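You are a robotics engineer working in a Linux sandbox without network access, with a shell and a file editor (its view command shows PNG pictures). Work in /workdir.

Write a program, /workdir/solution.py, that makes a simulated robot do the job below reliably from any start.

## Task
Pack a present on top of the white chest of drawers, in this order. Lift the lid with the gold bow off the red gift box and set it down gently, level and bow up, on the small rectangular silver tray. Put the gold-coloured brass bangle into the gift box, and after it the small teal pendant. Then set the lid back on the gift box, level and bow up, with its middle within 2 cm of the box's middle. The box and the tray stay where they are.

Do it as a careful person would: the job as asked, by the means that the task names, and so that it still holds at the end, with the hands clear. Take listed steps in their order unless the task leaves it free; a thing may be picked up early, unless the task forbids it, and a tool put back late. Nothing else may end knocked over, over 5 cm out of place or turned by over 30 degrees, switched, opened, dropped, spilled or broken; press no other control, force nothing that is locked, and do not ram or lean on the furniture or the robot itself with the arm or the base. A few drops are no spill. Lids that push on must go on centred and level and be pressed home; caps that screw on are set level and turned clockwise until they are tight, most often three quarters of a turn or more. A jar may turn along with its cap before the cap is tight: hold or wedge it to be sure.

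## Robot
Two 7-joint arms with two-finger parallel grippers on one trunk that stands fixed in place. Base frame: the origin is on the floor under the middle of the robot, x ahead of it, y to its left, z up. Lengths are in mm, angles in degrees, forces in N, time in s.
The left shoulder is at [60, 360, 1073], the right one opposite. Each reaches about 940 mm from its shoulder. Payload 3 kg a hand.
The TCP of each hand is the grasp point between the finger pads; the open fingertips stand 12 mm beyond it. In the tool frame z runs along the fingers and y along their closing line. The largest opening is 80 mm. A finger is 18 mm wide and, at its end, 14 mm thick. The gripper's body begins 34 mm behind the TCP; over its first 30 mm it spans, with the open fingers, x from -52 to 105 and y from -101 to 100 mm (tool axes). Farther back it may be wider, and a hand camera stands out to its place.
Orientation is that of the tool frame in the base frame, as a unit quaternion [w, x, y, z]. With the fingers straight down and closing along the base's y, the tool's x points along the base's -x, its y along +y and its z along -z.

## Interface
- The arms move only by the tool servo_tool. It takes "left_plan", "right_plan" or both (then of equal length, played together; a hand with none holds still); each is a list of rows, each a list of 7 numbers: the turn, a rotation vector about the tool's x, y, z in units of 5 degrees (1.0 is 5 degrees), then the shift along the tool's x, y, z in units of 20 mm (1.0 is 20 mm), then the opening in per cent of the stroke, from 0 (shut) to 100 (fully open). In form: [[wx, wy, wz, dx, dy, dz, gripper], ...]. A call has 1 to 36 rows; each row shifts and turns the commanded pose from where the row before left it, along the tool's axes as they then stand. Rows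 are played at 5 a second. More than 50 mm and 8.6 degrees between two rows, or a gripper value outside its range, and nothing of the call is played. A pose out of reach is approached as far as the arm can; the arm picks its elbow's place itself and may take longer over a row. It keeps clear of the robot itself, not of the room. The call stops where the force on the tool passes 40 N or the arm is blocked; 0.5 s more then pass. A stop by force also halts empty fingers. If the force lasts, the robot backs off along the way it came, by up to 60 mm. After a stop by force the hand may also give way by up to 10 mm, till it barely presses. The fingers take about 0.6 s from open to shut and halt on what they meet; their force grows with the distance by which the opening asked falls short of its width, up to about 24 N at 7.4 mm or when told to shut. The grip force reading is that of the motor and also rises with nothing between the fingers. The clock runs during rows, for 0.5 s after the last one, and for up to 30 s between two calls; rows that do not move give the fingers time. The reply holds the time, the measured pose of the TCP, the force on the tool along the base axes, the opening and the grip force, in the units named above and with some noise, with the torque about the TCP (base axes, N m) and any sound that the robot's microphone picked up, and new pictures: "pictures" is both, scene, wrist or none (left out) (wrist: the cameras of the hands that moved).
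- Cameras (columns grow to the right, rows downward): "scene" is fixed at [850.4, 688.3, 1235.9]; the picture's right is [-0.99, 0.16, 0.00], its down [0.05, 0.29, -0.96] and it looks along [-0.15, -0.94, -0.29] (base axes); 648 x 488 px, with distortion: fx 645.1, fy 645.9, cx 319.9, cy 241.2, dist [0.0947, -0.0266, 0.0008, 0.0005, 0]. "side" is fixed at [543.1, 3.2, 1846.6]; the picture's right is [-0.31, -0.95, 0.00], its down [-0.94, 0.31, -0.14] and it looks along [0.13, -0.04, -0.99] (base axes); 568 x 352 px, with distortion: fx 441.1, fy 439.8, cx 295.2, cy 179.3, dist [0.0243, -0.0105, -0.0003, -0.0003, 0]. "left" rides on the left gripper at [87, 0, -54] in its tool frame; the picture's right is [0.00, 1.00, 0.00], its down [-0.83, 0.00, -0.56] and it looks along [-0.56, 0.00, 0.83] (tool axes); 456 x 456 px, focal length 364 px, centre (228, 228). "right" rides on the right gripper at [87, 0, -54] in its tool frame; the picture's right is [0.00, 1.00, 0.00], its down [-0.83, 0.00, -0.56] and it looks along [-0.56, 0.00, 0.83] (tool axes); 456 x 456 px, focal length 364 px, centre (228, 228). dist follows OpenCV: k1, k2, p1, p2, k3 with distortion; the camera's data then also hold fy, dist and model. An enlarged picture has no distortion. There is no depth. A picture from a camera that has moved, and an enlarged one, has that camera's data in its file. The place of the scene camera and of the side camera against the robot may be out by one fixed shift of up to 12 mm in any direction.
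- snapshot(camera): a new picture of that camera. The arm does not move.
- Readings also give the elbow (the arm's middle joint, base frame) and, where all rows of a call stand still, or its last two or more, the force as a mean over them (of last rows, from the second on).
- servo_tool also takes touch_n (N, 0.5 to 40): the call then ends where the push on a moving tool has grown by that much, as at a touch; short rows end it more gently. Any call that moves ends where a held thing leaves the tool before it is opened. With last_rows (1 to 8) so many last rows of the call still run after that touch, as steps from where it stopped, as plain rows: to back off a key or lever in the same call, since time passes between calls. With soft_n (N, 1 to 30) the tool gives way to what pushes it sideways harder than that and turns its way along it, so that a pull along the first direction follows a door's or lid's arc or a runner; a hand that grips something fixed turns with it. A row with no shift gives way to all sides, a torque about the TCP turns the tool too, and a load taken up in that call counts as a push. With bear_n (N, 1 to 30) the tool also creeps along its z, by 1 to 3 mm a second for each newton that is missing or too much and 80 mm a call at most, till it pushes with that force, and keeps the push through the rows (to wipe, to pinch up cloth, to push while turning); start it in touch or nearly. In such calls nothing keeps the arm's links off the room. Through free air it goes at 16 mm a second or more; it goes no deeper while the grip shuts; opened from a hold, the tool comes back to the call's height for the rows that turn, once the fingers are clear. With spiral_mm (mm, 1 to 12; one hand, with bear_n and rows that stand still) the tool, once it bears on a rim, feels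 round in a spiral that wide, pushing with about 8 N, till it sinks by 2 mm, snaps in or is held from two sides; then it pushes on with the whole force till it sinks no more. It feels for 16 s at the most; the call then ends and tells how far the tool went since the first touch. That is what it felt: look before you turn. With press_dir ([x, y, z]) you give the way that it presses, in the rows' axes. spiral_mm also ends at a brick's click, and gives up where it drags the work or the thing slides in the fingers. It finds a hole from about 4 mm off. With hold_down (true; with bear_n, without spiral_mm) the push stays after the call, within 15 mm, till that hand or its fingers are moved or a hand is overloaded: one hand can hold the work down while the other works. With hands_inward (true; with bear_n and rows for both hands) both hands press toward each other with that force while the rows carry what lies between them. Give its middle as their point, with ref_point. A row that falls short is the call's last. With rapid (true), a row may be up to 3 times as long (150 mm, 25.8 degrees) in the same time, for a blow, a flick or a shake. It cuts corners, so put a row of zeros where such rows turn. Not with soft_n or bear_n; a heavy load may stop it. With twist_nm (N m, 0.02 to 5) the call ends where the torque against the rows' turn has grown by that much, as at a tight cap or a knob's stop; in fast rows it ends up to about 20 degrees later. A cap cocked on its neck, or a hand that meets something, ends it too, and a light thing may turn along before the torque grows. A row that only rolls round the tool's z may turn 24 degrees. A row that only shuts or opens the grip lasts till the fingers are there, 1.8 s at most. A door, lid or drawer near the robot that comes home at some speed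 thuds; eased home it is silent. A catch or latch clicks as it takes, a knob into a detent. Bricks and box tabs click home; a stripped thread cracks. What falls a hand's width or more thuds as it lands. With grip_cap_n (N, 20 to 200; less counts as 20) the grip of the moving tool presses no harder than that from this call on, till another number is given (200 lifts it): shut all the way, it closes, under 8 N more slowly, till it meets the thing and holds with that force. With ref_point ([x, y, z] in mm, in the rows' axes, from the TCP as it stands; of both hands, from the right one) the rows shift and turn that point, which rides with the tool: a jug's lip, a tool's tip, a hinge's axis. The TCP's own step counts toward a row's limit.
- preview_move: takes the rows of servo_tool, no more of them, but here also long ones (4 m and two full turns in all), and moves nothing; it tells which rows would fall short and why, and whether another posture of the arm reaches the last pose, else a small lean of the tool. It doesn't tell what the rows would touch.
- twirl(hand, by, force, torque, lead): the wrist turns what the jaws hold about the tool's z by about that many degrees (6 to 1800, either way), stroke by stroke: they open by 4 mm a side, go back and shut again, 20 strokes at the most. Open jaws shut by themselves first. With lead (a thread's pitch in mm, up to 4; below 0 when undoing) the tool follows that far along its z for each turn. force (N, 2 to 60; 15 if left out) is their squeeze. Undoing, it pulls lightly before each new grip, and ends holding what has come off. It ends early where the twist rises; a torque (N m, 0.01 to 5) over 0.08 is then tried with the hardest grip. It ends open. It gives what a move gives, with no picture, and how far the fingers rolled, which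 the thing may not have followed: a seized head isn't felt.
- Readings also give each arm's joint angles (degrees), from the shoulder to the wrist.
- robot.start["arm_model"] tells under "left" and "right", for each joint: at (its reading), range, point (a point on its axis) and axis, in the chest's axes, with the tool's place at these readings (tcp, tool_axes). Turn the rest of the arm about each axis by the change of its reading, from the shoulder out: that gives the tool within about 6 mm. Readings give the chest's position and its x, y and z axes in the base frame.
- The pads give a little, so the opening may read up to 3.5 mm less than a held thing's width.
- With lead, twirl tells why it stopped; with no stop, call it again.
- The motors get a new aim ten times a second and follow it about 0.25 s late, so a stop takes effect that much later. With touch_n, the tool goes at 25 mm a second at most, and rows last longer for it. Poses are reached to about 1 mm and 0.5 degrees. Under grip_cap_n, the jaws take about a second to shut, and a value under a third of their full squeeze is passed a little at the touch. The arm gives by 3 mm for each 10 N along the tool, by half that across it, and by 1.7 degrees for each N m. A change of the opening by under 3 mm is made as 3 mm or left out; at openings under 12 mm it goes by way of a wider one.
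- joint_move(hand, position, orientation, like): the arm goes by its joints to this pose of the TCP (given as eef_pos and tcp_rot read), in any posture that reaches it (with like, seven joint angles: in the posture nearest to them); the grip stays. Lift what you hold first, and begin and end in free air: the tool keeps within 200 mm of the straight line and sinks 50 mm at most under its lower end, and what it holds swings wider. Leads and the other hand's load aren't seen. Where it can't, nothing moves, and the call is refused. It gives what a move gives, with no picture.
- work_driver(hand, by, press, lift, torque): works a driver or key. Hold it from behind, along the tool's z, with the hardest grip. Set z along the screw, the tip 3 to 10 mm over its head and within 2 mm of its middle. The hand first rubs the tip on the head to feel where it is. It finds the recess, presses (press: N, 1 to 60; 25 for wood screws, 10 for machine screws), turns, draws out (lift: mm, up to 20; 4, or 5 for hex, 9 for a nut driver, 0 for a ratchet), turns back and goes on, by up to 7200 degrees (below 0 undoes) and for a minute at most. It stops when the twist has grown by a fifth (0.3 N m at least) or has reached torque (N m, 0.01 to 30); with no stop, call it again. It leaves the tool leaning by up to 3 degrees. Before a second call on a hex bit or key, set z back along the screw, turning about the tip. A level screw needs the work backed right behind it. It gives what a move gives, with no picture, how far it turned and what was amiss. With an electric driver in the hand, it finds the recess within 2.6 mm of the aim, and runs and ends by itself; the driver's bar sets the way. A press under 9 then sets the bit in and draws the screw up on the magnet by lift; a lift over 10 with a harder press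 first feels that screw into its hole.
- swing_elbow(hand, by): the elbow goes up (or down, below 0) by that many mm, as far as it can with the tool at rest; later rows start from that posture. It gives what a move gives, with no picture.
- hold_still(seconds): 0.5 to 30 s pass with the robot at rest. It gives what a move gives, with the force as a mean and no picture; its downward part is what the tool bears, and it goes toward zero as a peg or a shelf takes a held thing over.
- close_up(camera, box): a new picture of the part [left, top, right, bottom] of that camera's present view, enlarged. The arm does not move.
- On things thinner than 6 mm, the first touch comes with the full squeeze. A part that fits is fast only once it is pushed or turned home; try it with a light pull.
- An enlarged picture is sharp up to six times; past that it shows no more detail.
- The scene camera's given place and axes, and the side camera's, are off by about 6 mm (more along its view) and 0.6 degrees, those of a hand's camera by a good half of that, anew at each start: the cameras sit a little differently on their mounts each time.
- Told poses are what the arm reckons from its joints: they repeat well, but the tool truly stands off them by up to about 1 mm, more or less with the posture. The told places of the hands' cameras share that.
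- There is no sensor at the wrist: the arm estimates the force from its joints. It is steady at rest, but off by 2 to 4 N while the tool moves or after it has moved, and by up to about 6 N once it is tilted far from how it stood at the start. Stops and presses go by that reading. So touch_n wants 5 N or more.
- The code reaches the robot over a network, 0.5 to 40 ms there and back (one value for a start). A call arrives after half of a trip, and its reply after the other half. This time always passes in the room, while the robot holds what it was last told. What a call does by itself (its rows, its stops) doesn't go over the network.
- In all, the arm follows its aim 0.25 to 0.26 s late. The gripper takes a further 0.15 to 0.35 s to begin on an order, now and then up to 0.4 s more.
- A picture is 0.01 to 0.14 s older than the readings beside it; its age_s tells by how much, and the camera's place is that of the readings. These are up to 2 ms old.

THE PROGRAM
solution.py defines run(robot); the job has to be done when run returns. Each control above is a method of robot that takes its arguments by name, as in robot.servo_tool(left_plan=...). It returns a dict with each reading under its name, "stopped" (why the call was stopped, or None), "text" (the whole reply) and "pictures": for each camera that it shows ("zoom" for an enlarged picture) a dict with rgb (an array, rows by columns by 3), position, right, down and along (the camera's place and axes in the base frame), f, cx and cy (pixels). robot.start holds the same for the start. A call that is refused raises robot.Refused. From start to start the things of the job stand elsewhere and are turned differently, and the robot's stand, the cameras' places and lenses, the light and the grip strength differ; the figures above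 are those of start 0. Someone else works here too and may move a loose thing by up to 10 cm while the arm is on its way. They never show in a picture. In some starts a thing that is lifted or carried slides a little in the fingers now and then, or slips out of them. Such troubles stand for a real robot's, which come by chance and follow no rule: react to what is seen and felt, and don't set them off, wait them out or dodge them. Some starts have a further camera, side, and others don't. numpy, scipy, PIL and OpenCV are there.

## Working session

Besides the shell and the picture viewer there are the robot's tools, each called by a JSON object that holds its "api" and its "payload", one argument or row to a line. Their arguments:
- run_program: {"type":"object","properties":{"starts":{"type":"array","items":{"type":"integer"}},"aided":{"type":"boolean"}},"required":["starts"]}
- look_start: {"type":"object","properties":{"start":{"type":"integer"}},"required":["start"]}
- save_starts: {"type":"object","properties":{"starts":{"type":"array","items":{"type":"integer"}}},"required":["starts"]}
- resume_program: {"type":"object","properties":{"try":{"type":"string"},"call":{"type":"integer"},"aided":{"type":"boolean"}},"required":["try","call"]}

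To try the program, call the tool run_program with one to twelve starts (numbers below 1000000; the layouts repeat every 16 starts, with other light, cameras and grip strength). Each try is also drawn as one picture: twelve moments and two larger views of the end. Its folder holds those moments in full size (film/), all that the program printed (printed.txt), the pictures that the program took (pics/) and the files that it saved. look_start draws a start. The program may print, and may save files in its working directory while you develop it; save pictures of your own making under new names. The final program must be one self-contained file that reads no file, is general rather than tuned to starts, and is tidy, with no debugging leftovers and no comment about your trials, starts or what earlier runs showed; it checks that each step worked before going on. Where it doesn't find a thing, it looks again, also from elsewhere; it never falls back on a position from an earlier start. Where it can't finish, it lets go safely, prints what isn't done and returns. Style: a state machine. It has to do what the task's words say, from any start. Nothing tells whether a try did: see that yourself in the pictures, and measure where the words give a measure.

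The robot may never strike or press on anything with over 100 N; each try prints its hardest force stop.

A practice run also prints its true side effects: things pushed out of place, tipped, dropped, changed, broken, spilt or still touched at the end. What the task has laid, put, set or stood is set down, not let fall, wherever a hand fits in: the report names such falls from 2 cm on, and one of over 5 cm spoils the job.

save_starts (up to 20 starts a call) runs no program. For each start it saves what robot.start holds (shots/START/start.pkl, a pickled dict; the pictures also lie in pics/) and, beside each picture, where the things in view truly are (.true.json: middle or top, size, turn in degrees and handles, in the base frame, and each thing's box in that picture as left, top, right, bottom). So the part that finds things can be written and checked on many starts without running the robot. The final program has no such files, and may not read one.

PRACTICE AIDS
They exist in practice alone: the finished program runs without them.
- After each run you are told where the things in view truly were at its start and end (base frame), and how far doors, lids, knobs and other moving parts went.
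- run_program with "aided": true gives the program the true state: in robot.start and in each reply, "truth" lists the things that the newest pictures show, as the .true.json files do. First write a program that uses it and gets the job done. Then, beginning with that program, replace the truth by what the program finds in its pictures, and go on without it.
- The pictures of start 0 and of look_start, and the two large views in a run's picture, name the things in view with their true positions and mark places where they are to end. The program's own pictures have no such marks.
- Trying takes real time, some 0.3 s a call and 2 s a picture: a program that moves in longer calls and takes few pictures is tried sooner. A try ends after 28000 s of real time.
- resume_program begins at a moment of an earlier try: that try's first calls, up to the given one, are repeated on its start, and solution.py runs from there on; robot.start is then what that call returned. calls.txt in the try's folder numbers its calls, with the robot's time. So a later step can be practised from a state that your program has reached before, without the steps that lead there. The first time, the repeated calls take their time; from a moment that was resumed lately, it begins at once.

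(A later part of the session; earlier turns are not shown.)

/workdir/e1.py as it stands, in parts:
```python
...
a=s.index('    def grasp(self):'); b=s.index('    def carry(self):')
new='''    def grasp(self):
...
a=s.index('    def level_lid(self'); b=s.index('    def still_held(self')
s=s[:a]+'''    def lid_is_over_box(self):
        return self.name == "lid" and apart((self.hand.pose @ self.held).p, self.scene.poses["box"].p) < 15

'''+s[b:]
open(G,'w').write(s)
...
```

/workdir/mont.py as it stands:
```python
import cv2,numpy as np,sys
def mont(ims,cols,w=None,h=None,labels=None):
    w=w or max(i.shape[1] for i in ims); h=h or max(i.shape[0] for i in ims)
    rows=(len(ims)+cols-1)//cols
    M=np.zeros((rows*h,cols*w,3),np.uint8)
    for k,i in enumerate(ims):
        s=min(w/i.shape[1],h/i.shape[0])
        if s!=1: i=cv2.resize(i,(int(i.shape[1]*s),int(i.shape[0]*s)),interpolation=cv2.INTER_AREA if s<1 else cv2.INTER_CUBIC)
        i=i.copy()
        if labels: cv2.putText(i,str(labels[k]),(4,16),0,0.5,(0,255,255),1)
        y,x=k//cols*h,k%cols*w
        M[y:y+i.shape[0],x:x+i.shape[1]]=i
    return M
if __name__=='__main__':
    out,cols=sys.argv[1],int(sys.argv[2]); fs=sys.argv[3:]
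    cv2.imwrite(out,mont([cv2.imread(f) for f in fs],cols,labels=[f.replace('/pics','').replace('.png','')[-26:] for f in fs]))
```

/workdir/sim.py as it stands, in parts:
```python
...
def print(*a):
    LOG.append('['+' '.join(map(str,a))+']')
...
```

{"api": "run_program", "payload": {
  "starts": [213,214,215,216,217,218,219,220,221,222,223,224]
}}

```text
start 213: the program ran to its end; ended at 260 s after 168 calls; force stops 0; side effects: none; picture: runs/052_start213/film.png
truly, at the start (base frame, mm): box lid middle [849.0, 10.0, 892.0], turned 180.0 degrees; silver tray top [704.0, 122.0, 864.0], turned 171.0 degrees; brass bangle middle [653.0, -27.0, 868.0], turned -62.0 degrees; gift box middle [849.0, 10.0, 876.0], turned 180.0 degrees; teal resin pendant middle [733.0, -119.0, 863.0], turned -165.0 degrees; kitchen scale tare button middle [684.0, 275.0, 879.0], slid to -0.0 (shut 0.0, open 2.0); silver display tray middle [704.0, 122.0, 864.0], turned 171.0 degrees; rubber stamp middle [720.0, -215.0, 899.0], turned -90.0 degrees; kitchen scale middle [770.0, 330.0, 869.0], turned -90.0 degrees; ink pad middle [770.0, -335.0, 868.0], turned -90.0 degrees; bottom left small parts cabinet drawer middle [1015.0, 145.0, 1160.0], slid to 0.0 (shut 0.0, open 125.0)
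truly, at the end (base frame, mm): box lid middle [850.0, 14.0, 892.0], turned -179.0 degrees; silver tray top [704.0, 122.0, 864.0], turned 171.0 degrees; brass bangle middle [850.0, 10.0, 872.0], turned -72.0 degrees; gift box middle [849.0, 13.0, 876.0], turned -179.0 degrees; teal resin pendant middle [851.0, 7.0, 867.0], turned -146.0 degrees; kitchen scale tare button middle [684.0, 275.0, 879.0], slid to -0.0 (shut 0.0, open 2.0); ink pad middle [770.0, -335.0, 868.0], turned -90.0 degrees; kitchen scale middle [770.0, 330.0, 869.0], turned -90.0 degrees; rubber stamp middle [720.0, -215.0, 899.0], turned -90.0 degrees
truly, parts that move: kitchen scale tare button slides from 0 (shut) to 2 (open) mm: -0 at the start, -0 to -0 on the way, -0 at the end; bottom left small parts cabinet drawer slides from 0 (shut) to 125 (open) mm: 0 at the start, 0 to 0 on the way, 0 at the end; middle left small parts cabinet drawer slides from 0 (shut) to 125 (open) mm: 0 at the start, 0 to 0 on the way, 0 at the end; middle second small parts cabinet drawer slides from 0 (shut) to 125 (open) mm: 0 at the start, 0 to 0 on the way, 0 at the end; bottom second small parts cabinet drawer slides from 0 (shut) to 125 (open) mm: 0 at the start, 0 to 0 on the way, 0 at the end; middle third small parts cabinet drawer slides from 0 (shut) to 125 (open) mm: 0 at the start, 0 to 0 on the way, 0 at the end; bottom third small parts cabinet drawer slides from 0 (shut) to 125 (open) mm: 0 at the start, 0 to 0 on the way, 0 at the end; middle right small parts cabinet drawer slides from 0 (shut) to 125 (open) mm: 0 at the start, 0 to 0 on the way, 0 at the end
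Setback: stopped in row 5 (left hand): the held thing left the tool; the commanded pose is now the measured one
Lost the pendant
Setback: stopped in row 3 (left hand): the held thing left the tool; the commanded pose is now the measured one
Lost the pendant
The present is packed.

start 214: the program ran to its end; ended at 263 s after 156 calls; force stops 0; side effects: none; picture: runs/052_start214/film.png
truly, at the start (base frame, mm): box lid middle [807.0, -25.0, 892.0], turned 180.0 degrees; silver tray top [889.0, 117.0, 864.0], turned 100.0 degrees; brass bangle middle [937.0, -270.0, 868.0], turned -102.0 degrees; gift box middle [807.0, -25.0, 876.0], turned 180.0 degrees; teal resin pendant middle [630.0, 21.0, 863.0], turned 42.0 degrees; rubber stamp middle [679.0, -250.0, 899.0], turned -90.0 degrees; ink pad middle [729.0, -370.0, 868.0], turned -90.0 degrees; kitchen scale tare button middle [584.0, 275.0, 879.0], slid to -0.0 (shut 0.0, open 2.0); pencil middle [883.0, -374.0, 949.0], turned -29.0 degrees; pen middle [886.0, -405.0, 935.0], turned 29.0 degrees; kitchen scale middle [670.0, 330.0, 869.0], turned -90.0 degrees; bottom right small parts cabinet drawer middle [915.0, -146.0, 1160.0], slid to 0.0 (shut 0.0, open 125.0); marker pen middle [913.0, -373.0, 931.0], turned 17.0 degrees; pen middle [909.0, -418.0, 935.0], turned 91.0 degrees; pen middle [935.0, -376.0, 935.0], turned -152.0 degrees; pen pot middle [910.0, -390.0, 909.0], turned -90.0 degrees
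truly, at the end (base frame, mm): box lid middle [807.0, -28.0, 892.0], turned 179.0 degrees; silver tray top [889.0, 117.0, 864.0], turned 100.0 degrees; brass bangle middle [810.0, -27.0, 872.0], turned -82.0 degrees; gift box middle [808.0, -28.0, 876.0], turned 179.0 degrees; teal resin pendant middle [805.0, -25.0, 867.0], turned 62.0 degrees; kitchen scale middle [670.0, 330.0, 869.0], turned -90.0 degrees; ink pad middle [729.0, -370.0, 868.0], turned -90.0 degrees; rubber stamp middle [679.0, -250.0, 899.0], turned -90.0 degrees; pencil middle [883.0, -374.0, 949.0], turned -29.0 degrees; pen middle [886.0, -405.0, 935.0], turned 29.0 degrees; pen middle [909.0, -418.0, 935.0], turned 91.0 degrees; marker pen middle [913.0, -373.0, 931.0], turned 17.0 degrees; pencil middle [938.0, -406.0, 949.0], turned 150.0 degrees; pen pot middle [910.0, -390.0, 909.0], turned -90.0 degrees; pen middle [935.0, -376.0, 935.0], turned -152.0 degrees
truly, parts that move: kitchen scale tare button slides from 0 (shut) to 2 (open) mm: -0 at the start, -0 to -0 on the way, -0 at the end; bottom right small parts cabinet drawer slides from 0 (shut) to 125 (open) mm: 0 at the start, 0 to 0 on the way, 0 at the end; bottom left small parts cabinet drawer slides from 0 (shut) to 125 (open) mm: 0 at the start, 0 to 0 on the way, 0 at the end; middle left small parts cabinet drawer slides from 0 (shut) to 125 (open) mm: 0 at the start, 0 to 0 on the way, 0 at the end; middle right small parts cabinet drawer slides from 0 (shut) to 125 (open) mm: 0 at the start, 0 to 0 on the way, 0 at the end; top right small parts cabinet drawer slides from 0 (shut) to 125 (open) mm: 0 at the start, 0 to 0 on the way, 0 at the end; top left small parts cabinet drawer slides from 0 (shut) to 125 (open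) mm: 0 at the start, 0 to 0 on the way, 0 at the end; middle second small parts cabinet drawer slides from 0 (shut) to 125 (open) mm: 0 at the start, 0 to 0 on the way, 0 at the end
Setback: no clear way
The present is packed.

start 215: the program ran to its end; ended at 206 s after 127 calls; force stops 0; side effects: none; picture: runs/052_start215/film.png
truly, at the start (base frame, mm): box lid middle [853.0, -125.0, 892.0], turned -180.0 degrees; silver tray top [675.0, -78.0, 864.0], turned -5.0 degrees; brass bangle middle [856.0, -277.0, 868.0], turned 55.0 degrees; gift box middle [853.0, -125.0, 876.0], turned -180.0 degrees; teal resin pendant middle [633.0, -179.0, 863.0], turned -166.0 degrees; rubber stamp middle [724.0, -350.0, 899.0], turned -90.0 degrees; silver display tray middle [675.0, -78.0, 864.0], turned -5.0 degrees; ink pad middle [774.0, -470.0, 868.0], turned -90.0 degrees
truly, at the end (base frame, mm): box lid middle [853.0, -127.0, 892.0], turned -179.0 degrees; silver tray top [675.0, -78.0, 864.0], turned -5.0 degrees; brass bangle middle [852.0, -123.0, 872.0], turned 67.0 degrees; gift box middle [853.0, -126.0, 876.0], turned -179.0 degrees; teal resin pendant middle [855.0, -125.0, 867.0], turned -91.0 degrees; rubber stamp middle [724.0, -350.0, 899.0], turned -90.0 degrees; ink pad middle [774.0, -470.0, 868.0], turned -90.0 degrees; kitchen scale middle [720.0, 230.0, 869.0], turned -90.0 degrees; kitchen scale tare button middle [634.0, 175.0, 879.0], slid to -0.0 (shut 0.0, open 2.0); pencil middle [933.0, -474.0, 949.0], turned -29.0 degrees; pen middle [936.0, -505.0, 935.0], turned 29.0 degrees
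truly, parts that move: kitchen scale tare button slides from 0 (shut) to 2 (open) mm: -0 at the start, -0 to -0 on the way, -0 at the end; bottom right small parts cabinet drawer slides from 0 (shut) to 125 (open) mm: 0 at the start, 0 to 0 on the way, 0 at the end; middle right small parts cabinet drawer slides from 0 (shut) to 125 (open) mm: 0 at the start, 0 to 0 on the way, 0 at the end; bottom third small parts cabinet drawer slides from 0 (shut) to 125 (open) mm: 0 at the start, 0 to 0 on the way, 0 at the end; middle third small parts cabinet drawer slides from 0 (shut) to 125 (open) mm: 0 at the start, 0 to 0 on the way, 0 at the end; top right small parts cabinet drawer slides from 0 (shut) to 125 (open) mm: 0 at the start, 0 to 0 on the way, 0 at the end; top third small parts cabinet drawer slides from 0 (shut) to 125 (open) mm: 0 at the start, 0 to 0 on the way, 0 at the end; middle left small parts cabinet drawer slides from 0 (shut) to 125 (open) mm: 0 at the start, 0 to 0 on the way, 0 at the end
The present is packed.

start 216: the program ran to its end; ended at 208 s after 129 calls; force stops 0; side effects: none; picture: runs/052_start216/film.png
truly, at the start (base frame, mm): box lid middle [906.0, -75.0, 892.0], turned 180.0 degrees; silver tray top [773.0, 36.0, 864.0], turned 113.0 degrees; brass bangle middle [699.0, -156.0, 868.0], turned -146.0 degrees; gift box middle [906.0, -75.0, 876.0], turned 180.0 degrees; teal resin pendant middle [595.0, -45.0, 863.0], turned 125.0 degrees; silver hook clasp middle [927.0, 103.0, 1230.0], turned -100.0 degrees; kitchen scale tare button middle [634.0, 225.0, 879.0], slid to -0.0 (shut 0.0, open 2.0); bottom left small parts cabinet drawer middle [965.0, 96.0, 1160.0], slid to 0.0 (shut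 0.0, open 125.0); middle left small parts cabinet drawer middle [965.0, 96.0, 1257.0], slid to 0.0 (shut 0.0, open 125.0); kitchen scale middle [720.0, 280.0, 869.0], turned -90.0 degrees; top left small parts cabinet drawer middle [965.0, 96.0, 1354.0], slid to 0.0 (shut 0.0, open 125.0); bottom second small parts cabinet drawer middle [965.0, -1.0, 1160.0], slid to 0.0 (shut 0.0, open 125.0); middle second small parts cabinet drawer middle [965.0, -1.0, 1257.0], slid to 0.0 (shut 0.0, open 125.0); rubber stamp middle [777.0, -300.0, 899.0], turned -90.0 degrees; silver display tray middle [773.0, 36.0, 864.0], turned 113.0 degrees; copper jump ring middle [921.0, -89.0, 1230.0], turned -180.0 degrees
truly, at the end (base frame, mm): box lid middle [905.0, -77.0, 892.0], turned 180.0 degrees; silver tray top [773.0, 36.0, 864.0], turned 113.0 degrees; brass bangle middle [906.0, -75.0, 872.0], turned -151.0 degrees; gift box middle [905.0, -77.0, 876.0], turned -180.0 degrees; teal resin pendant middle [903.0, -78.0, 867.0], turned 132.0 degrees; kitchen scale tare button middle [634.0, 225.0, 879.0], slid to -0.0 (shut 0.0, open 2.0); kitchen scale middle [720.0, 280.0, 869.0], turned -90.0 degrees; rubber stamp middle [777.0, -300.0, 899.0], turned -90.0 degrees; ink pad middle [827.0, -420.0, 868.0], turned -90.0 degrees; pencil middle [933.0, -424.0, 949.0], turned -29.0 degrees; pen middle [936.0, -455.0, 935.0], turned 29.0 degrees
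truly, parts that move: kitchen scale tare button slides from 0 (shut) to 2 (open) mm: -0 at the start, -0 to -0 on the way, -0 at the end; bottom left small parts cabinet drawer slides from 0 (shut) to 125 (open) mm: 0 at the start, 0 to 0 on the way, 0 at the end; middle left small parts cabinet drawer slides from 0 (shut) to 125 (open) mm: 0 at the start, 0 to 0 on the way, 0 at the end; top left small parts cabinet drawer slides from 0 (shut) to 125 (open) mm: 0 at the start, 0 to 0 on the way, 0 at the end; bottom second small parts cabinet drawer slides from 0 (shut) to 125 (open) mm: 0 at the start, 0 to 0 on the way, 0 at the end; middle second small parts cabinet drawer slides from 0 (shut) to 125 (open) mm: 0 at the start, 0 to 0 on the way, 0 at the end; bottom right small parts cabinet drawer slides from 0 (shut) to 125 (open) mm: 0 at the start, 0 to 0 on the way, 0 at the end; middle right small parts cabinet drawer slides from 0 (shut) to 125 (open) mm: 0 at the start, 0 to 0 on the way, 0 at the end
The present is packed.

start 217: the program ran to its end; ended at 237 s after 142 calls; force stops 0; side effects: gift box was pushed out of place; picture: runs/052_start217/film.png
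truly, at the start (base frame, mm): box lid middle [749.0, 31.0, 892.0], turned 180.0 degrees; silver tray top [664.0, 163.0, 864.0], turned 8.0 degrees; brass bangle middle [931.0, -103.0, 868.0], turned -39.0 degrees; gift box middle [749.0, 31.0, 876.0], turned 180.0 degrees; teal resin pendant middle [616.0, 40.0, 863.0], turned 103.0 degrees; kitchen scale tare button middle [584.0, 275.0, 879.0], slid to -0.0 (shut 0.0, open 2.0); kitchen scale middle [670.0, 330.0, 869.0], turned -90.0 degrees; silver display tray middle [664.0, 163.0, 864.0], turned 8.0 degrees; rubber stamp middle [620.0, -194.0, 899.0], turned -90.0 degrees; ink pad middle [670.0, -314.0, 868.0], turned -90.0 degrees; bottom left small parts cabinet drawer middle [915.0, 145.0, 1160.0], slid to 0.0 (shut 0.0, open 125.0); bottom right small parts cabinet drawer middle [915.0, -146.0, 1160.0], slid to 0.0 (shut 0.0, open 125.0); middle right small parts cabinet drawer middle [915.0, -146.0, 1257.0], slid to 0.0 (shut 0.0, open 125.0); middle left small parts cabinet drawer middle [915.0, 145.0, 1257.0], slid to 0.0 (shut 0.0, open 125.0); bottom second small parts cabinet drawer middle [915.0, 48.0, 1160.0], slid to 0.0 (shut 0.0, open 125.0); bottom third small parts cabinet drawer middle [915.0, -49.0, 1160.0], slid to 0.0 (shut 0.0, open 125.0)
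truly, at the end (base frame, mm): box lid middle [712.0, -13.0, 892.0], turned 158.0 degrees; silver tray top [664.0, 163.0, 864.0], turned 8.0 degrees; brass bangle middle [716.0, -15.0, 872.0], turned -43.0 degrees; gift box middle [713.0, -13.0, 876.0], turned 158.0 degrees; teal resin pendant middle [711.0, -16.0, 867.0], turned 102.0 degrees; kitchen scale middle [670.0, 330.0, 869.0], turned -90.0 degrees; kitchen scale tare button middle [584.0, 275.0, 879.0], slid to -0.0 (shut 0.0, open 2.0); ink pad middle [670.0, -314.0, 868.0], turned -90.0 degrees; rubber stamp middle [620.0, -194.0, 899.0], turned -90.0 degrees; pencil middle [883.0, -374.0, 949.0], turned -29.0 degrees; pen middle [886.0, -405.0, 935.0], turned 29.0 degrees; pen middle [909.0, -418.0, 935.0], turned 91.0 degrees; silver display tray middle [664.0, 163.0, 864.0], turned 8.0 degrees; marker pen middle [913.0, -373.0, 931.0], turned 17.0 degrees; pencil middle [938.0, -406.0, 949.0], turned 150.0 degrees; pen pot middle [910.0, -390.0, 909.0], turned -90.0 degrees
truly, parts that move: kitchen scale tare button slides from 0 (shut) to 2 (open) mm: -0 at the start, -0 to -0 on the way, -0 at the end; bottom left small parts cabinet drawer slides from 0 (shut) to 125 (open) mm: 0 at the start, 0 to 0 on the way, 0 at the end; bottom right small parts cabinet drawer slides from 0 (shut) to 125 (open) mm: 0 at the start, 0 to 0 on the way, 0 at the end; middle right small parts cabinet drawer slides from 0 (shut) to 125 (open) mm: 0 at the start, 0 to 0 on the way, 0 at the end; middle left small parts cabinet drawer slides from 0 (shut) to 125 (open) mm: 0 at the start, 0 to 0 on the way, 0 at the end; bottom second small parts cabinet drawer slides from 0 (shut) to 125 (open) mm: 0 at the start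, 0 to 0 on the way, 0 at the end; bottom third small parts cabinet drawer slides from 0 (shut) to 125 (open) mm: 0 at the start, 0 to 0 on the way, 0 at the end; top right small parts cabinet drawer slides from 0 (shut) to 125 (open) mm: 0 at the start, 0 to 0 on the way, 0 at the end
The present is packed.

start 218: the program ran to its end; ended at 281 s after 181 calls; force stops 0; side effects: none; picture: runs/052_start218/film.png
truly, at the start (base frame, mm): box lid middle [868.0, -75.0, 892.0], turned 180.0 degrees; silver tray top [798.0, 132.0, 864.0], turned 179.0 degrees; brass bangle middle [634.0, -285.0, 868.0], turned 151.0 degrees; gift box middle [868.0, -75.0, 876.0], turned 180.0 degrees; teal resin pendant middle [694.0, 39.0, 863.0], turned 146.0 degrees; rubber stamp middle [739.0, -300.0, 899.0], turned -90.0 degrees; kitchen scale tare button middle [634.0, 225.0, 879.0], slid to -0.0 (shut 0.0, open 2.0); ink pad middle [789.0, -420.0, 868.0], turned -90.0 degrees; kitchen scale middle [720.0, 280.0, 869.0], turned -90.0 degrees; bottom right small parts cabinet drawer middle [965.0, -196.0, 1160.0], slid to 0.0 (shut 0.0, open 125.0); middle right small parts cabinet drawer middle [965.0, -196.0, 1257.0], slid to 0.0 (shut 0.0, open 125.0); bottom third small parts cabinet drawer middle [965.0, -99.0, 1160.0], slid to 0.0 (shut 0.0, open 125.0); silver display tray middle [798.0, 132.0, 864.0], turned 179.0 degrees; pencil middle [933.0, -424.0, 949.0], turned -29.0 degrees; middle third small parts cabinet drawer middle [965.0, -99.0, 1257.0], slid to 0.0 (shut 0.0, open 125.0); bottom left small parts cabinet drawer middle [965.0, 95.0, 1160.0], slid to 0.0 (shut 0.0, open 125.0)
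truly, at the end (base frame, mm): box lid middle [866.0, -79.0, 892.0], turned -176.0 degrees; silver tray top [798.0, 132.0, 864.0], turned 179.0 degrees; brass bangle middle [864.0, -75.0, 872.0], turned 167.0 degrees; gift box middle [866.0, -78.0, 876.0], turned -176.0 degrees; teal resin pendant middle [861.0, -77.0, 867.0], turned 129.0 degrees; rubber stamp middle [739.0, -300.0, 899.0], turned -90.0 degrees; ink pad middle [789.0, -420.0, 868.0], turned -90.0 degrees; kitchen scale tare button middle [634.0, 225.0, 879.0], slid to -0.0 (shut 0.0, open 2.0); kitchen scale middle [720.0, 280.0, 869.0], turned -90.0 degrees
truly, parts that move: kitchen scale tare button slides from 0 (shut) to 2 (open) mm: -0 at the start, -0 to -0 on the way, -0 at the end; bottom right small parts cabinet drawer slides from 0 (shut) to 125 (open) mm: 0 at the start, 0 to 0 on the way, 0 at the end; middle right small parts cabinet drawer slides from 0 (shut) to 125 (open) mm: 0 at the start, 0 to 0 on the way, 0 at the end; bottom third small parts cabinet drawer slides from 0 (shut) to 125 (open) mm: 0 at the start, 0 to 0 on the way, 0 at the end; middle third small parts cabinet drawer slides from 0 (shut) to 125 (open) mm: 0 at the start, 0 to 0 on the way, 0 at the end; bottom left small parts cabinet drawer slides from 0 (shut) to 125 (open) mm: 0 at the start, 0 to 0 on the way, 0 at the end; top right small parts cabinet drawer slides from 0 (shut) to 125 (open) mm: 0 at the start, 0 to 0 on the way, 0 at the end; middle left small parts cabinet drawer slides from 0 (shut) to 125 (open) mm: 0 at the start, 0 to 0 on the way, 0 at the end
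Lost the lid
Setback: stopped in row 8 (right hand): the held thing left the tool; the commanded pose is now the measured one
Lost the pendant
The present is packed.

start 219: the program ran to its end; ended at 300 s after 180 calls; force stops 0; side effects: none; picture: runs/052_start219/film.png
truly, at the start (base frame, mm): box lid middle [799.0, -23.0, 892.0], turned 180.0 degrees; silver tray top [873.0, 98.0, 864.0], turned -171.0 degrees; brass bangle middle [890.0, -223.0, 868.0], turned 72.0 degrees; gift box middle [799.0, -23.0, 876.0], turned 180.0 degrees; teal resin pendant middle [662.0, 37.0, 863.0], turned 101.0 degrees; rubber stamp middle [670.0, -248.0, 899.0], turned -90.0 degrees; kitchen scale tare button middle [634.0, 225.0, 879.0], slid to -0.0 (shut 0.0, open 2.0); silver hook clasp middle [927.0, 102.0, 1230.0], turned -100.0 degrees; bottom right small parts cabinet drawer middle [965.0, -196.0, 1160.0], slid to 0.0 (shut 0.0, open 125.0); middle right small parts cabinet drawer middle [965.0, -196.0, 1257.0], slid to 0.0 (shut 0.0, open 125.0); kitchen scale middle [720.0, 280.0, 869.0], turned -90.0 degrees; ink pad middle [720.0, -368.0, 868.0], turned -90.0 degrees; bottom third small parts cabinet drawer middle [965.0, -99.0, 1160.0], slid to 0.0 (shut 0.0, open 125.0); middle third small parts cabinet drawer middle [965.0, -99.0, 1257.0], slid to 0.0 (shut 0.0, open 125.0); bottom left small parts cabinet drawer middle [965.0, 95.0, 1160.0], slid to 0.0 (shut 0.0, open 125.0); middle left small parts cabinet drawer middle [965.0, 95.0, 1257.0], slid to 0.0 (shut 0.0, open 125.0)
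truly, at the end (base frame, mm): box lid middle [836.0, -105.0, 892.0], turned 179.0 degrees; silver tray top [873.0, 98.0, 864.0], turned -171.0 degrees; brass bangle middle [837.0, -104.0, 872.0], turned 108.0 degrees; gift box middle [836.0, -105.0, 876.0], turned 179.0 degrees; teal resin pendant middle [833.0, -105.0, 867.0], turned 95.0 degrees; ink pad middle [720.0, -368.0, 868.0], turned -90.0 degrees; rubber stamp middle [670.0, -248.0, 899.0], turned -90.0 degrees; kitchen scale tare button middle [634.0, 225.0, 879.0], slid to -0.0 (shut 0.0, open 2.0); kitchen scale middle [720.0, 280.0, 869.0], turned -90.0 degrees; pencil middle [933.0, -424.0, 949.0], turned -29.0 degrees; pen middle [936.0, -455.0, 935.0], turned 29.0 degrees
truly, parts that move: kitchen scale tare button slides from 0 (shut) to 2 (open) mm: -0 at the start, -0 to -0 on the way, -0 at the end; bottom right small parts cabinet drawer slides from 0 (shut) to 125 (open) mm: 0 at the start, 0 to 0 on the way, 0 at the end; middle right small parts cabinet drawer slides from 0 (shut) to 125 (open) mm: 0 at the start, 0 to 0 on the way, 0 at the end; bottom third small parts cabinet drawer slides from 0 (shut) to 125 (open) mm: 0 at the start, 0 to 0 on the way, 0 at the end; middle third small parts cabinet drawer slides from 0 (shut) to 125 (open) mm: 0 at the start, 0 to 0 on the way, 0 at the end; bottom left small parts cabinet drawer slides from 0 (shut) to 125 (open) mm: 0 at the start, 0 to 0 on the way, 0 at the end; middle left small parts cabinet drawer slides from 0 (shut) to 125 (open) mm: 0 at the start, 0 to 0 on the way, 0 at the end; top third small parts cabinet drawer slides from 0 (shut) to 125 (open) mm: 0 at the start, 0 to 0 on the way, 0 at the end
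The present is packed.

start 220: the program ran to its end; ended at 224 s after 143 calls; force stops 0; side effects: none; picture: runs/052_start220/film.png
truly, at the start (base frame, mm): box lid middle [820.0, -25.0, 892.0], turned 180.0 degrees; silver tray top [730.0, 165.0, 864.0], turned 177.0 degrees; brass bangle middle [588.0, -105.0, 868.0], turned -130.0 degrees; gift box middle [820.0, -25.0, 876.0], turned 180.0 degrees; teal resin pendant middle [940.0, -170.0, 863.0], turned 34.0 degrees; kitchen scale tare button middle [584.0, 275.0, 879.0], slid to -0.0 (shut 0.0, open 2.0); rubber stamp middle [691.0, -250.0, 899.0], turned -90.0 degrees; kitchen scale middle [670.0, 330.0, 869.0], turned -90.0 degrees; ink pad middle [741.0, -370.0, 868.0], turned -90.0 degrees; silver display tray middle [730.0, 165.0, 864.0], turned 177.0 degrees; pencil middle [883.0, -374.0, 949.0], turned -29.0 degrees; bottom right small parts cabinet drawer middle [915.0, -146.0, 1160.0], slid to 0.0 (shut 0.0, open 125.0); pen middle [886.0, -405.0, 935.0], turned 29.0 degrees; middle right small parts cabinet drawer middle [915.0, -146.0, 1257.0], slid to 0.0 (shut 0.0, open 125.0); bottom left small parts cabinet drawer middle [915.0, 145.0, 1160.0], slid to 0.0 (shut 0.0, open 125.0); marker pen middle [913.0, -373.0, 931.0], turned 17.0 degrees
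truly, at the end (base frame, mm): box lid middle [821.0, -25.0, 892.0], turned -179.0 degrees; silver tray top [730.0, 165.0, 864.0], turned 177.0 degrees; brass bangle middle [820.0, -24.0, 872.0], turned -144.0 degrees; gift box middle [821.0, -25.0, 876.0], turned -178.0 degrees; teal resin pendant middle [817.0, -23.0, 867.0], turned 52.0 degrees; kitchen scale middle [670.0, 330.0, 869.0], turned -90.0 degrees; kitchen scale tare button middle [584.0, 275.0, 879.0], slid to -0.0 (shut 0.0, open 2.0); ink pad middle [741.0, -370.0, 868.0], turned -90.0 degrees; rubber stamp middle [691.0, -250.0, 899.0], turned -90.0 degrees; pencil middle [883.0, -374.0, 949.0], turned -29.0 degrees; pen middle [886.0, -405.0, 935.0], turned 29.0 degrees; pen middle [909.0, -418.0, 935.0], turned 91.0 degrees; marker pen middle [913.0, -373.0, 931.0], turned 17.0 degrees; pencil middle [938.0, -406.0, 949.0], turned 150.0 degrees; pen pot middle [910.0, -390.0, 909.0], turned -90.0 degrees; pen middle [935.0, -376.0, 935.0], turned -152.0 degrees
truly, parts that move: kitchen scale tare button slides from 0 (shut) to 2 (open) mm: -0 at the start, -0 to -0 on the way, -0 at the end; bottom right small parts cabinet drawer slides from 0 (shut) to 125 (open) mm: 0 at the start, 0 to 0 on the way, 0 at the end; middle right small parts cabinet drawer slides from 0 (shut) to 125 (open) mm: 0 at the start, 0 to 0 on the way, 0 at the end; bottom left small parts cabinet drawer slides from 0 (shut) to 125 (open) mm: 0 at the start, 0 to 0 on the way, 0 at the end; middle left small parts cabinet drawer slides from 0 (shut) to 125 (open) mm: 0 at the start, 0 to 0 on the way, 0 at the end; bottom second small parts cabinet drawer slides from 0 (shut) to 125 (open) mm: 0 at the start, 0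 to 0 on the way, 0 at the end; middle second small parts cabinet drawer slides from 0 (shut) to 125 (open) mm: 0 at the start, 0 to 0 on the way, 0 at the end; top right small parts cabinet drawer slides from 0 (shut) to 125 (open) mm: 0 at the start, 0 to 0 on the way, 0 at the end
Setback: no clear way
The present is packed.

start 221: the program ran to its end; ended at 200 s after 128 calls; force stops 0; side effects: none; picture: runs/052_start221/film.png
truly, at the start (base frame, mm): box lid middle [792.0, -25.0, 892.0], turned 180.0 degrees; silver tray top [674.0, 54.0, 864.0], turned 82.0 degrees; brass bangle middle [752.0, -139.0, 868.0], turned 161.0 degrees; gift box middle [792.0, -25.0, 876.0], turned 180.0 degrees; teal resin pendant middle [615.0, -93.0, 863.0], turned 138.0 degrees; rubber stamp middle [663.0, -250.0, 899.0], turned -90.0 degrees; kitchen scale tare button middle [584.0, 275.0, 879.0], slid to -0.0 (shut 0.0, open 2.0); bottom right small parts cabinet drawer middle [915.0, -146.0, 1160.0], slid to 0.0 (shut 0.0, open 125.0); ink pad middle [713.0, -370.0, 868.0], turned -90.0 degrees; middle right small parts cabinet drawer middle [915.0, -146.0, 1257.0], slid to 0.0 (shut 0.0, open 125.0); silver display tray middle [674.0, 54.0, 864.0], turned 82.0 degrees; bottom third small parts cabinet drawer middle [915.0, -49.0, 1160.0], slid to 0.0 (shut 0.0, open 125.0); pencil middle [883.0, -374.0, 949.0], turned -29.0 degrees; middle third small parts cabinet drawer middle [915.0, -49.0, 1257.0], slid to 0.0 (shut 0.0, open 125.0); kitchen scale middle [670.0, 330.0, 869.0], turned -90.0 degrees; top right small parts cabinet drawer middle [915.0, -146.0, 1354.0], slid to 0.0 (shut 0.0, open 125.0)
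truly, at the end (base frame, mm): box lid middle [793.0, -27.0, 892.0], turned 180.0 degrees; silver tray top [674.0, 54.0, 864.0], turned 82.0 degrees; brass bangle middle [792.0, -27.0, 872.0], turned 153.0 degrees; gift box middle [792.0, -27.0, 876.0], turned 180.0 degrees; teal resin pendant middle [786.0, -30.0, 867.0], turned 121.0 degrees; kitchen scale middle [670.0, 330.0, 869.0], turned -90.0 degrees; ink pad middle [713.0, -370.0, 868.0], turned -90.0 degrees; kitchen scale tare button middle [584.0, 275.0, 879.0], slid to -0.0 (shut 0.0, open 2.0); rubber stamp middle [663.0, -250.0, 899.0], turned -90.0 degrees; pencil middle [938.0, -406.0, 949.0], turned 150.0 degrees
truly, parts that move: kitchen scale tare button slides from 0 (shut) to 2 (open) mm: -0 at the start, -0 to -0 on the way, -0 at the end; bottom right small parts cabinet drawer slides from 0 (shut) to 125 (open) mm: 0 at the start, 0 to 0 on the way, 0 at the end; middle right small parts cabinet drawer slides from 0 (shut) to 125 (open) mm: 0 at the start, 0 to 0 on the way, 0 at the end; bottom third small parts cabinet drawer slides from 0 (shut) to 125 (open) mm: 0 at the start, 0 to 0 on the way, 0 at the end; middle third small parts cabinet drawer slides from 0 (shut) to 125 (open) mm: 0 at the start, 0 to 0 on the way, 0 at the end; top right small parts cabinet drawer slides from 0 (shut) to 125 (open) mm: 0 at the start, 0 to 0 on the way, 0 at the end; bottom left small parts cabinet drawer slides from 0 (shut) to 125 (open) mm: 0 at the start, 0 to 0 on the way, 0 at the end; middle left small parts cabinet drawer slides from 0 (shut) to 125 (open) mm: 0 at the start, 0 to 0 on the way, 0 at the end
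The present is packed.

start 222: the program ran to its end; ended at 211 s after 131 calls; force stops 0; side effects: none; picture: runs/052_start222/film.png
truly, at the start (base frame, mm): box lid middle [849.0, 13.0, 892.0], turned 180.0 degrees; silver tray top [756.0, 163.0, 864.0], turned 90.0 degrees; brass bangle middle [872.0, 118.0, 868.0], turned 1.0 degrees; gift box middle [849.0, 13.0, 876.0], turned 180.0 degrees; teal resin pendant middle [701.0, -43.0, 863.0], turned 17.0 degrees; rubber stamp middle [720.0, -212.0, 899.0], turned -90.0 degrees; kitchen scale tare button middle [684.0, 275.0, 879.0], slid to -0.0 (shut 0.0, open 2.0); ink pad middle [770.0, -332.0, 868.0], turned -90.0 degrees; bottom right small parts cabinet drawer middle [1015.0, -146.0, 1160.0], slid to 0.0 (shut 0.0, open 125.0); kitchen scale middle [770.0, 330.0, 869.0], turned -90.0 degrees; middle right small parts cabinet drawer middle [1015.0, -146.0, 1257.0], slid to 0.0 (shut 0.0, open 125.0); bottom third small parts cabinet drawer middle [1015.0, -49.0, 1160.0], slid to 0.0 (shut 0.0, open 125.0); silver display tray middle [756.0, 163.0, 864.0], turned 90.0 degrees; middle third small parts cabinet drawer middle [1015.0, -49.0, 1257.0], slid to 0.0 (shut 0.0, open 125.0)
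truly, at the end (base frame, mm): box lid middle [865.0, 60.0, 892.0], turned -178.0 degrees; silver tray top [756.0, 163.0, 864.0], turned 90.0 degrees; brass bangle middle [867.0, 60.0, 872.0], turned -33.0 degrees; gift box middle [865.0, 61.0, 876.0], turned -178.0 degrees; teal resin pendant middle [862.0, 64.0, 867.0], turned 41.0 degrees; kitchen scale tare button middle [684.0, 275.0, 879.0], slid to -0.0 (shut 0.0, open 2.0); ink pad middle [770.0, -332.0, 868.0], turned -90.0 degrees; kitchen scale middle [770.0, 330.0, 869.0], turned -90.0 degrees; rubber stamp middle [720.0, -212.0, 899.0], turned -90.0 degrees
truly, parts that move: kitchen scale tare button slides from 0 (shut) to 2 (open) mm: -0 at the start, -0 to -0 on the way, -0 at the end; bottom right small parts cabinet drawer slides from 0 (shut) to 125 (open) mm: 0 at the start, 0 to 0 on the way, 0 at the end; middle right small parts cabinet drawer slides from 0 (shut) to 125 (open) mm: 0 at the start, 0 to 0 on the way, 0 at the end; bottom third small parts cabinet drawer slides from 0 (shut) to 125 (open) mm: 0 at the start, 0 to 0 on the way, 0 at the end; middle third small parts cabinet drawer slides from 0 (shut) to 125 (open) mm: 0 at the start, 0 to 0 on the way, 0 at the end; middle left small parts cabinet drawer slides from 0 (shut) to 125 (open) mm: 0 at the start, 0 to 0 on the way, 0 at the end; bottom left small parts cabinet drawer slides from 0 (shut) to 125 (open) mm: 0 at the start, 0 to 0 on the way, 0 at the end; top left small parts cabinet drawer slides from 0 (shut) to 125 (open) mm: 0 at the start, 0 to 0 on the way, 0 at the end
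The present is packed.

start 223: the program ran to its end; ended at 232 s after 140 calls; force stops 0; side effects: none; picture: runs/052_start223/film.png
truly, at the start (base frame, mm): box lid middle [848.0, -75.0, 892.0], turned 180.0 degrees; silver tray top [644.0, 58.0, 864.0], turned 56.0 degrees; brass bangle middle [954.0, -328.0, 868.0], turned 112.0 degrees; gift box middle [848.0, -75.0, 876.0], turned 180.0 degrees; teal resin pendant middle [631.0, -100.0, 863.0], turned 10.0 degrees; kitchen scale tare button middle [634.0, 225.0, 879.0], slid to -0.0 (shut 0.0, open 2.0); rubber stamp middle [719.0, -300.0, 899.0], turned -90.0 degrees; silver display tray middle [644.0, 58.0, 864.0], turned 56.0 degrees; kitchen scale middle [720.0, 280.0, 869.0], turned -90.0 degrees; ink pad middle [769.0, -420.0, 868.0], turned -90.0 degrees; bottom left small parts cabinet drawer middle [965.0, 96.0, 1160.0], slid to 0.0 (shut 0.0, open 125.0); pencil middle [933.0, -424.0, 949.0], turned -29.0 degrees; middle left small parts cabinet drawer middle [965.0, 96.0, 1257.0], slid to 0.0 (shut 0.0, open 125.0); pen middle [936.0, -455.0, 935.0], turned 29.0 degrees; bottom second small parts cabinet drawer middle [965.0, -1.0, 1160.0], slid to 0.0 (shut 0.0, open 125.0); middle second small parts cabinet drawer middle [965.0, -1.0, 1257.0], slid to 0.0 (shut 0.0, open 125.0)
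truly, at the end (base frame, mm): box lid middle [848.0, -77.0, 892.0], turned -179.0 degrees; silver tray top [644.0, 58.0, 864.0], turned 56.0 degrees; brass bangle middle [846.0, -74.0, 872.0], turned 131.0 degrees; gift box middle [848.0, -77.0, 876.0], turned -178.0 degrees; teal resin pendant middle [842.0, -72.0, 867.0], turned 64.0 degrees; rubber stamp middle [719.0, -300.0, 899.0], turned -90.0 degrees; ink pad middle [769.0, -420.0, 868.0], turned -90.0 degrees; kitchen scale tare button middle [634.0, 225.0, 879.0], slid to -0.0 (shut 0.0, open 2.0); kitchen scale middle [720.0, 280.0, 869.0], turned -90.0 degrees; pencil middle [933.0, -424.0, 949.0], turned -29.0 degrees; pen middle [936.0, -455.0, 935.0], turned 29.0 degrees
truly, parts that move: kitchen scale tare button slides from 0 (shut) to 2 (open) mm: -0 at the start, -0 to -0 on the way, -0 at the end; bottom left small parts cabinet drawer slides from 0 (shut) to 125 (open) mm: 0 at the start, 0 to 0 on the way, 0 at the end; middle left small parts cabinet drawer slides from 0 (shut) to 125 (open) mm: 0 at the start, 0 to 0 on the way, 0 at the end; bottom second small parts cabinet drawer slides from 0 (shut) to 125 (open) mm: 0 at the start, 0 to 0 on the way, 0 at the end; middle second small parts cabinet drawer slides from 0 (shut) to 125 (open) mm: 0 at the start, 0 to 0 on the way, 0 at the end; bottom right small parts cabinet drawer slides from 0 (shut) to 125 (open) mm: 0 at the start, 0 to 0 on the way, 0 at the end; middle right small parts cabinet drawer slides from 0 (shut) to 125 (open) mm: 0 at the start, 0 to 0 on the way, 0 at the end; bottom third small parts cabinet drawer slides from 0 (shut) to 125 (open) mm: 0 at the start, 0 to 0 on the way, 0 at the end
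The present is packed.

start 224: the program ran to its end; ended at 221 s after 132 calls; force stops 0; side effects: none; picture: runs/052_start224/film.png
truly, at the start (base frame, mm): box lid middle [832.0, -75.0, 892.0], turned 180.0 degrees; silver tray top [903.0, 53.0, 864.0], turned -3.0 degrees; brass bangle middle [630.0, -103.0, 868.0], turned 165.0 degrees; gift box middle [832.0, -75.0, 876.0], turned 180.0 degrees; teal resin pendant middle [905.0, -280.0, 863.0], turned 108.0 degrees; kitchen scale tare button middle [634.0, 225.0, 879.0], slid to -0.0 (shut 0.0, open 2.0); rubber stamp middle [704.0, -300.0, 899.0], turned -90.0 degrees; kitchen scale middle [720.0, 280.0, 869.0], turned -90.0 degrees; bottom left small parts cabinet drawer middle [965.0, 95.0, 1160.0], slid to 0.0 (shut 0.0, open 125.0); middle left small parts cabinet drawer middle [965.0, 95.0, 1257.0], slid to 0.0 (shut 0.0, open 125.0); top left small parts cabinet drawer middle [965.0, 95.0, 1354.0], slid to 0.0 (shut 0.0, open 125.0); ink pad middle [754.0, -420.0, 868.0], turned -90.0 degrees; bottom second small parts cabinet drawer middle [965.0, -2.0, 1160.0], slid to 0.0 (shut 0.0, open 125.0); middle second small parts cabinet drawer middle [965.0, -2.0, 1257.0], slid to 0.0 (shut 0.0, open 125.0); bottom right small parts cabinet drawer middle [965.0, -196.0, 1160.0], slid to 0.0 (shut 0.0, open 125.0); top second small parts cabinet drawer middle [965.0, -2.0, 1354.0], slid to 0.0 (shut 0.0, open 125.0)
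truly, at the end (base frame, mm): box lid middle [833.0, -78.0, 892.0], turned -179.0 degrees; silver tray top [903.0, 53.0, 864.0], turned -3.0 degrees; brass bangle middle [833.0, -77.0, 872.0], turned 164.0 degrees; gift box middle [833.0, -78.0, 876.0], turned -179.0 degrees; teal resin pendant middle [829.0, -78.0, 867.0], turned 111.0 degrees; rubber stamp middle [704.0, -300.0, 899.0], turned -90.0 degrees; ink pad middle [754.0, -420.0, 868.0], turned -90.0 degrees; kitchen scale tare button middle [634.0, 225.0, 879.0], slid to -0.0 (shut 0.0, open 2.0); kitchen scale middle [720.0, 280.0, 869.0], turned -90.0 degrees; pencil middle [933.0, -424.0, 949.0], turned -29.0 degrees; pen middle [936.0, -455.0, 935.0], turned 29.0 degrees
truly, parts that move: kitchen scale tare button slides from 0 (shut) to 2 (open) mm: -0 at the start, -0 to -0 on the way, -0 at the end; bottom left small parts cabinet drawer slides from 0 (shut) to 125 (open) mm: 0 at the start, 0 to 0 on the way, 0 at the end; middle left small parts cabinet drawer slides from 0 (shut) to 125 (open) mm: 0 at the start, 0 to 0 on the way, 0 at the end; top left small parts cabinet drawer slides from 0 (shut) to 125 (open) mm: 0 at the start, 0 to 0 on the way, 0 at the end; bottom second small parts cabinet drawer slides from 0 (shut) to 125 (open) mm: 0 at the start, 0 to 0 on the way, 0 at the end; middle second small parts cabinet drawer slides from 0 (shut) to 125 (open) mm: 0 at the start, 0 to 0 on the way, 0 at the end; bottom right small parts cabinet drawer slides from 0 (shut) to 125 (open) mm: 0 at the start, 0 to 0 on the way, 0 at the end; top second small parts cabinet drawer slides from 0 (shut) to 125 (open) mm: 0 at the start, 0 to 0 on the way, 0 at the end
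The present is packed.
```

View /workdir/runs/052_start217/film.png

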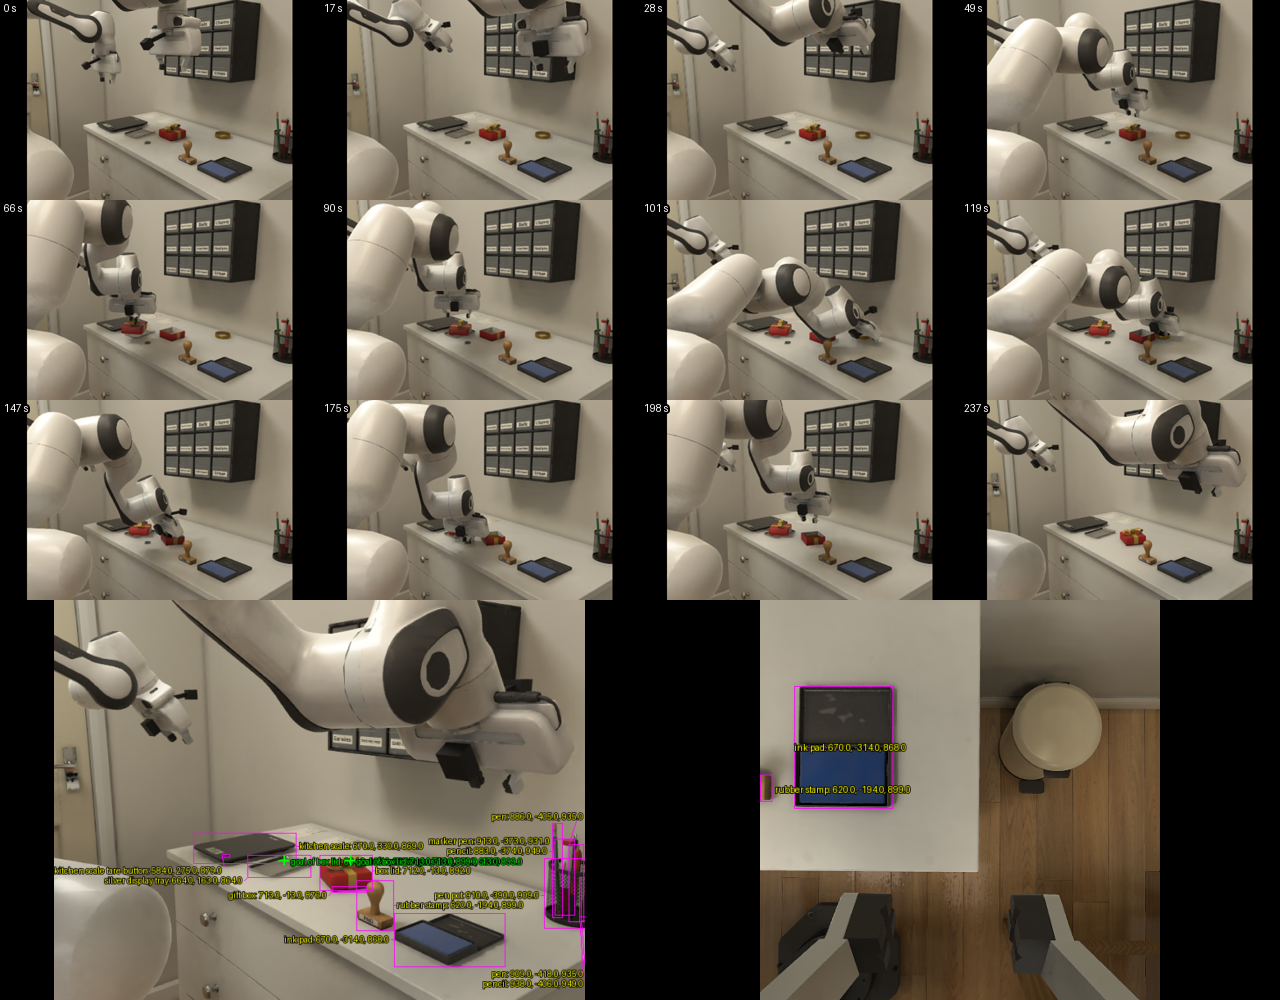

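```bash
cd /workdir && ls runs/052_start217 runs/052_start217/film && ls runs/052_start217/pics | grep png | tr '\n' ' ' && cut -c1-220 runs/052_start217/calls.txt | head -150
```

```text
runs/052_start217:
calls.txt
film
film.png
pics
printed.txt
solution.py

runs/052_start217/film:
00_0s.png
01_17s.png
02_28s.png
03_49s.png
04_66s.png
05_90s.png
06_101s.png
07_119s.png
08_147s.png
09_175s.png
10_198s.png
11_237s.png
000_left.png 000_right.png 000_scene.png 000_side.png 009_left.png 011_left.png 014_left.png 019_right.png 021_right.png 024_right.png 030_right.png 034_right.png 040_right.png 044_right.png 046_right.png 050_right.png 056_right.png 060_right.png 065_right.png 069_right.png 081_right.png 083_right.png 090_right.png 094_right.png 097_right.png 099_right.png 107_right.png 112_right.png 115_right.png 119_right.png 126_right.png 129_right.png 131_right.png 141_right.png 146_right.png 149_right.png 155_right.png 158_right.png 160_right.png 166_right.png 169_right.png 1 3.0 s servo_tool
2 6.1 s servo_tool
3 9.1 s servo_tool
4 12.0 s servo_tool
5 12.9 s servo_tool
6 14.2 s servo_tool
7 15.0 s servo_tool
8 16.5 s servo_tool
9 17.2 s servo_tool
10 18.8 s servo_tool
11 19.5 s servo_tool
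12 22.3 s servo_tool
13 23.6 s servo_tool
14 24.9 s servo_tool
15 25.6 s servo_tool
16 27.2 s servo_tool
17 27.9 s servo_tool
18 29.5 s servo_tool
19 30.2 s servo_tool
20 33.0 s servo_tool
21 43.0 s servo_tool
22 46.8 s servo_tool
23 47.6 s servo_tool
24 48.6 s servo_tool
25 49.3 s servo_tool
26 50.1 s servo_tool
27 50.9 s servo_tool
28 56.0 s servo_tool
29 57.5 s servo_tool
30 59.2 s servo_tool
31 60.0 s servo_tool
32 61.0 s servo_tool
33 62.0 s servo_tool
34 62.7 s servo_tool
35 65.5 s servo_tool
36 66.2 s servo_tool
37 68.4 s servo_tool
38 69.1 s servo_tool
39 69.8 s servo_tool
40 70.9 s servo_tool
41 75.6 s servo_tool
42 76.9 s servo_tool
43 78.0 s servo_tool
44 78.8 s servo_tool
45 80.0 s servo_tool
46 80.9 s servo_tool
47 81.6 s servo_tool
48 90.2 s servo_tool
49 92.8 s servo_tool
50 93.6 s servo_tool
51 94.3 s servo_tool
52 95.5 s servo_tool
53 96.3 s servo_tool
54 97.1 s servo_tool
55 97.9 s servo_tool
56 100.6 s servo_tool
57 104.1 s servo_tool
58 104.8 s servo_tool
59 106.0 s servo_tool
60 110.2 s servo_tool
61 111.2 s servo_tool
62 112.6 s servo_tool
63 113.3 s servo_tool
64 114.5 s servo_tool
65 115.2 s servo_tool
66 116.0 s servo_tool
67 119.2 s servo_tool
68 124.9 s servo_tool
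69 126.0 s servo_tool
70 126.7 s servo_tool
71 128.5 s servo_tool
72 129.4 s servo_tool
73 131.3 s servo_tool
74 132.0 s servo_tool
75 135.3 s servo_tool
76 136.0 s servo_tool
77 138.6 s servo_tool
78 139.4 s servo_tool
79 140.2 s servo_tool
80 146.6 s servo_tool
81 147.7 s servo_tool
82 149.6 s servo_tool
83 150.5 s servo_tool
84 151.4 s servo_tool
85 152.2 s servo_tool
86 154.9 s servo_tool
87 156.4 s servo_tool
88 157.1 s servo_tool
89 157.9 s servo_tool
90 161.4 s servo_tool
91 162.2 s servo_tool
92 162.9 s servo_tool
93 165.1 s servo_tool
94 165.8 s servo_tool
95 166.6 s servo_tool
96 167.7 s servo_tool
97 172.8 s servo_tool
98 173.5 s servo_tool
99 174.8 s servo_tool
100 175.9 s servo_tool
101 176.7 s servo_tool
102 177.9 s servo_tool
103 179.4 s servo_tool
104 180.2 s servo_tool
105 181.8 s servo_tool
106 182.5 s servo_tool
107 183.4 s servo_tool
108 188.1 s servo_tool
109 189.4 s servo_tool
110 190.2 s servo_tool
111 191.5 s servo_tool
112 193.2 s servo_tool
113 194.1 s servo_tool
114 195.1 s servo_tool
115 195.8 s servo_tool
116 197.4 s servo_tool
117 198.4 s servo_tool
118 200.2 s servo_tool
119 200.9 s servo_tool
120 202.0 s servo_tool
121 202.8 s servo_tool
122 203.6 s servo_tool
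123 204.4 s servo_tool
124 207.5 s servo_tool
125 208.8 s servo_tool
126 209.9 s servo_tool
127 210.7 s servo_tool
128 211.8 s servo_tool
129 215.3 s servo_tool
130 216.0 s servo_tool
131 217.7 s servo_tool
132 218.4 s servo_tool
133 219.2 s servo_tool
134 225.0 s servo_tool
135 226.3 s servo_tool
136 228.3 s servo_tool
137 229.0 s servo_tool
138 229.9 s servo_tool
139 231.0 s servo_tool
140 231.7 s servo_tool
141 234.7 s servo_tool
142 236.6 s servo_tool
```

```bash
cd /workdir && python3 -c "
from PIL import Image
import glob
fs=sorted(glob.glob('runs/052_start217/film/*.png'))
ims=[Image.open(f) for f in fs]
print(ims[0].size)
sel=[3,4,5,6,7,8]
w,h=ims[0].size
o=Image.new('RGB',(w*3,h*2))
for i,k in enumerate(sel): o.paste(ims[k],((i%3)*w,(i//3)*h))
o.save('v/a.png')
"; cat pic.py | head -40; cat pf.py | head -40
```

```text
(640, 400)
import pickle,sys,cv2,numpy as np
from mont import mont
# pic.py cols scale crop run:call ...
cols,sc=int(sys.argv[1]),float(sys.argv[2]); crop=eval(sys.argv[3]); ims=[];C={}
for a in sys.argv[4:]:
    run,c=a.split(':'); L=C.setdefault(run,None) or pickle.load(open('runs/%s/log.pkl'%run,'rb')); C[run]=L
    P=L[int(c)][2]['pictures']; im=list(P.values())[0]['rgb'][...,::-1]
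    if crop: im=im[crop[1]:crop[3],crop[0]:crop[2]]
    ims.append(cv2.resize(np.ascontiguousarray(im),None,fx=sc,fy=sc,interpolation=cv2.INTER_CUBIC))
cv2.imwrite('v/a.png',mont(ims,cols,labels=[a[-12:] for a in sys.argv[4:]]))
import sys,cv2
from mont import mont
cols,sc=int(sys.argv[1]),float(sys.argv[2])
ims=[cv2.resize(cv2.imread('runs/%s/pics/%s.png'%tuple(a.split(':'))),None,fx=sc,fy=sc,interpolation=cv2.INTER_AREA) for a in sys.argv[3:]]
cv2.imwrite('v/a.png',mont(ims,cols,labels=[a[9:] for a in sys.argv[3:]]))
```

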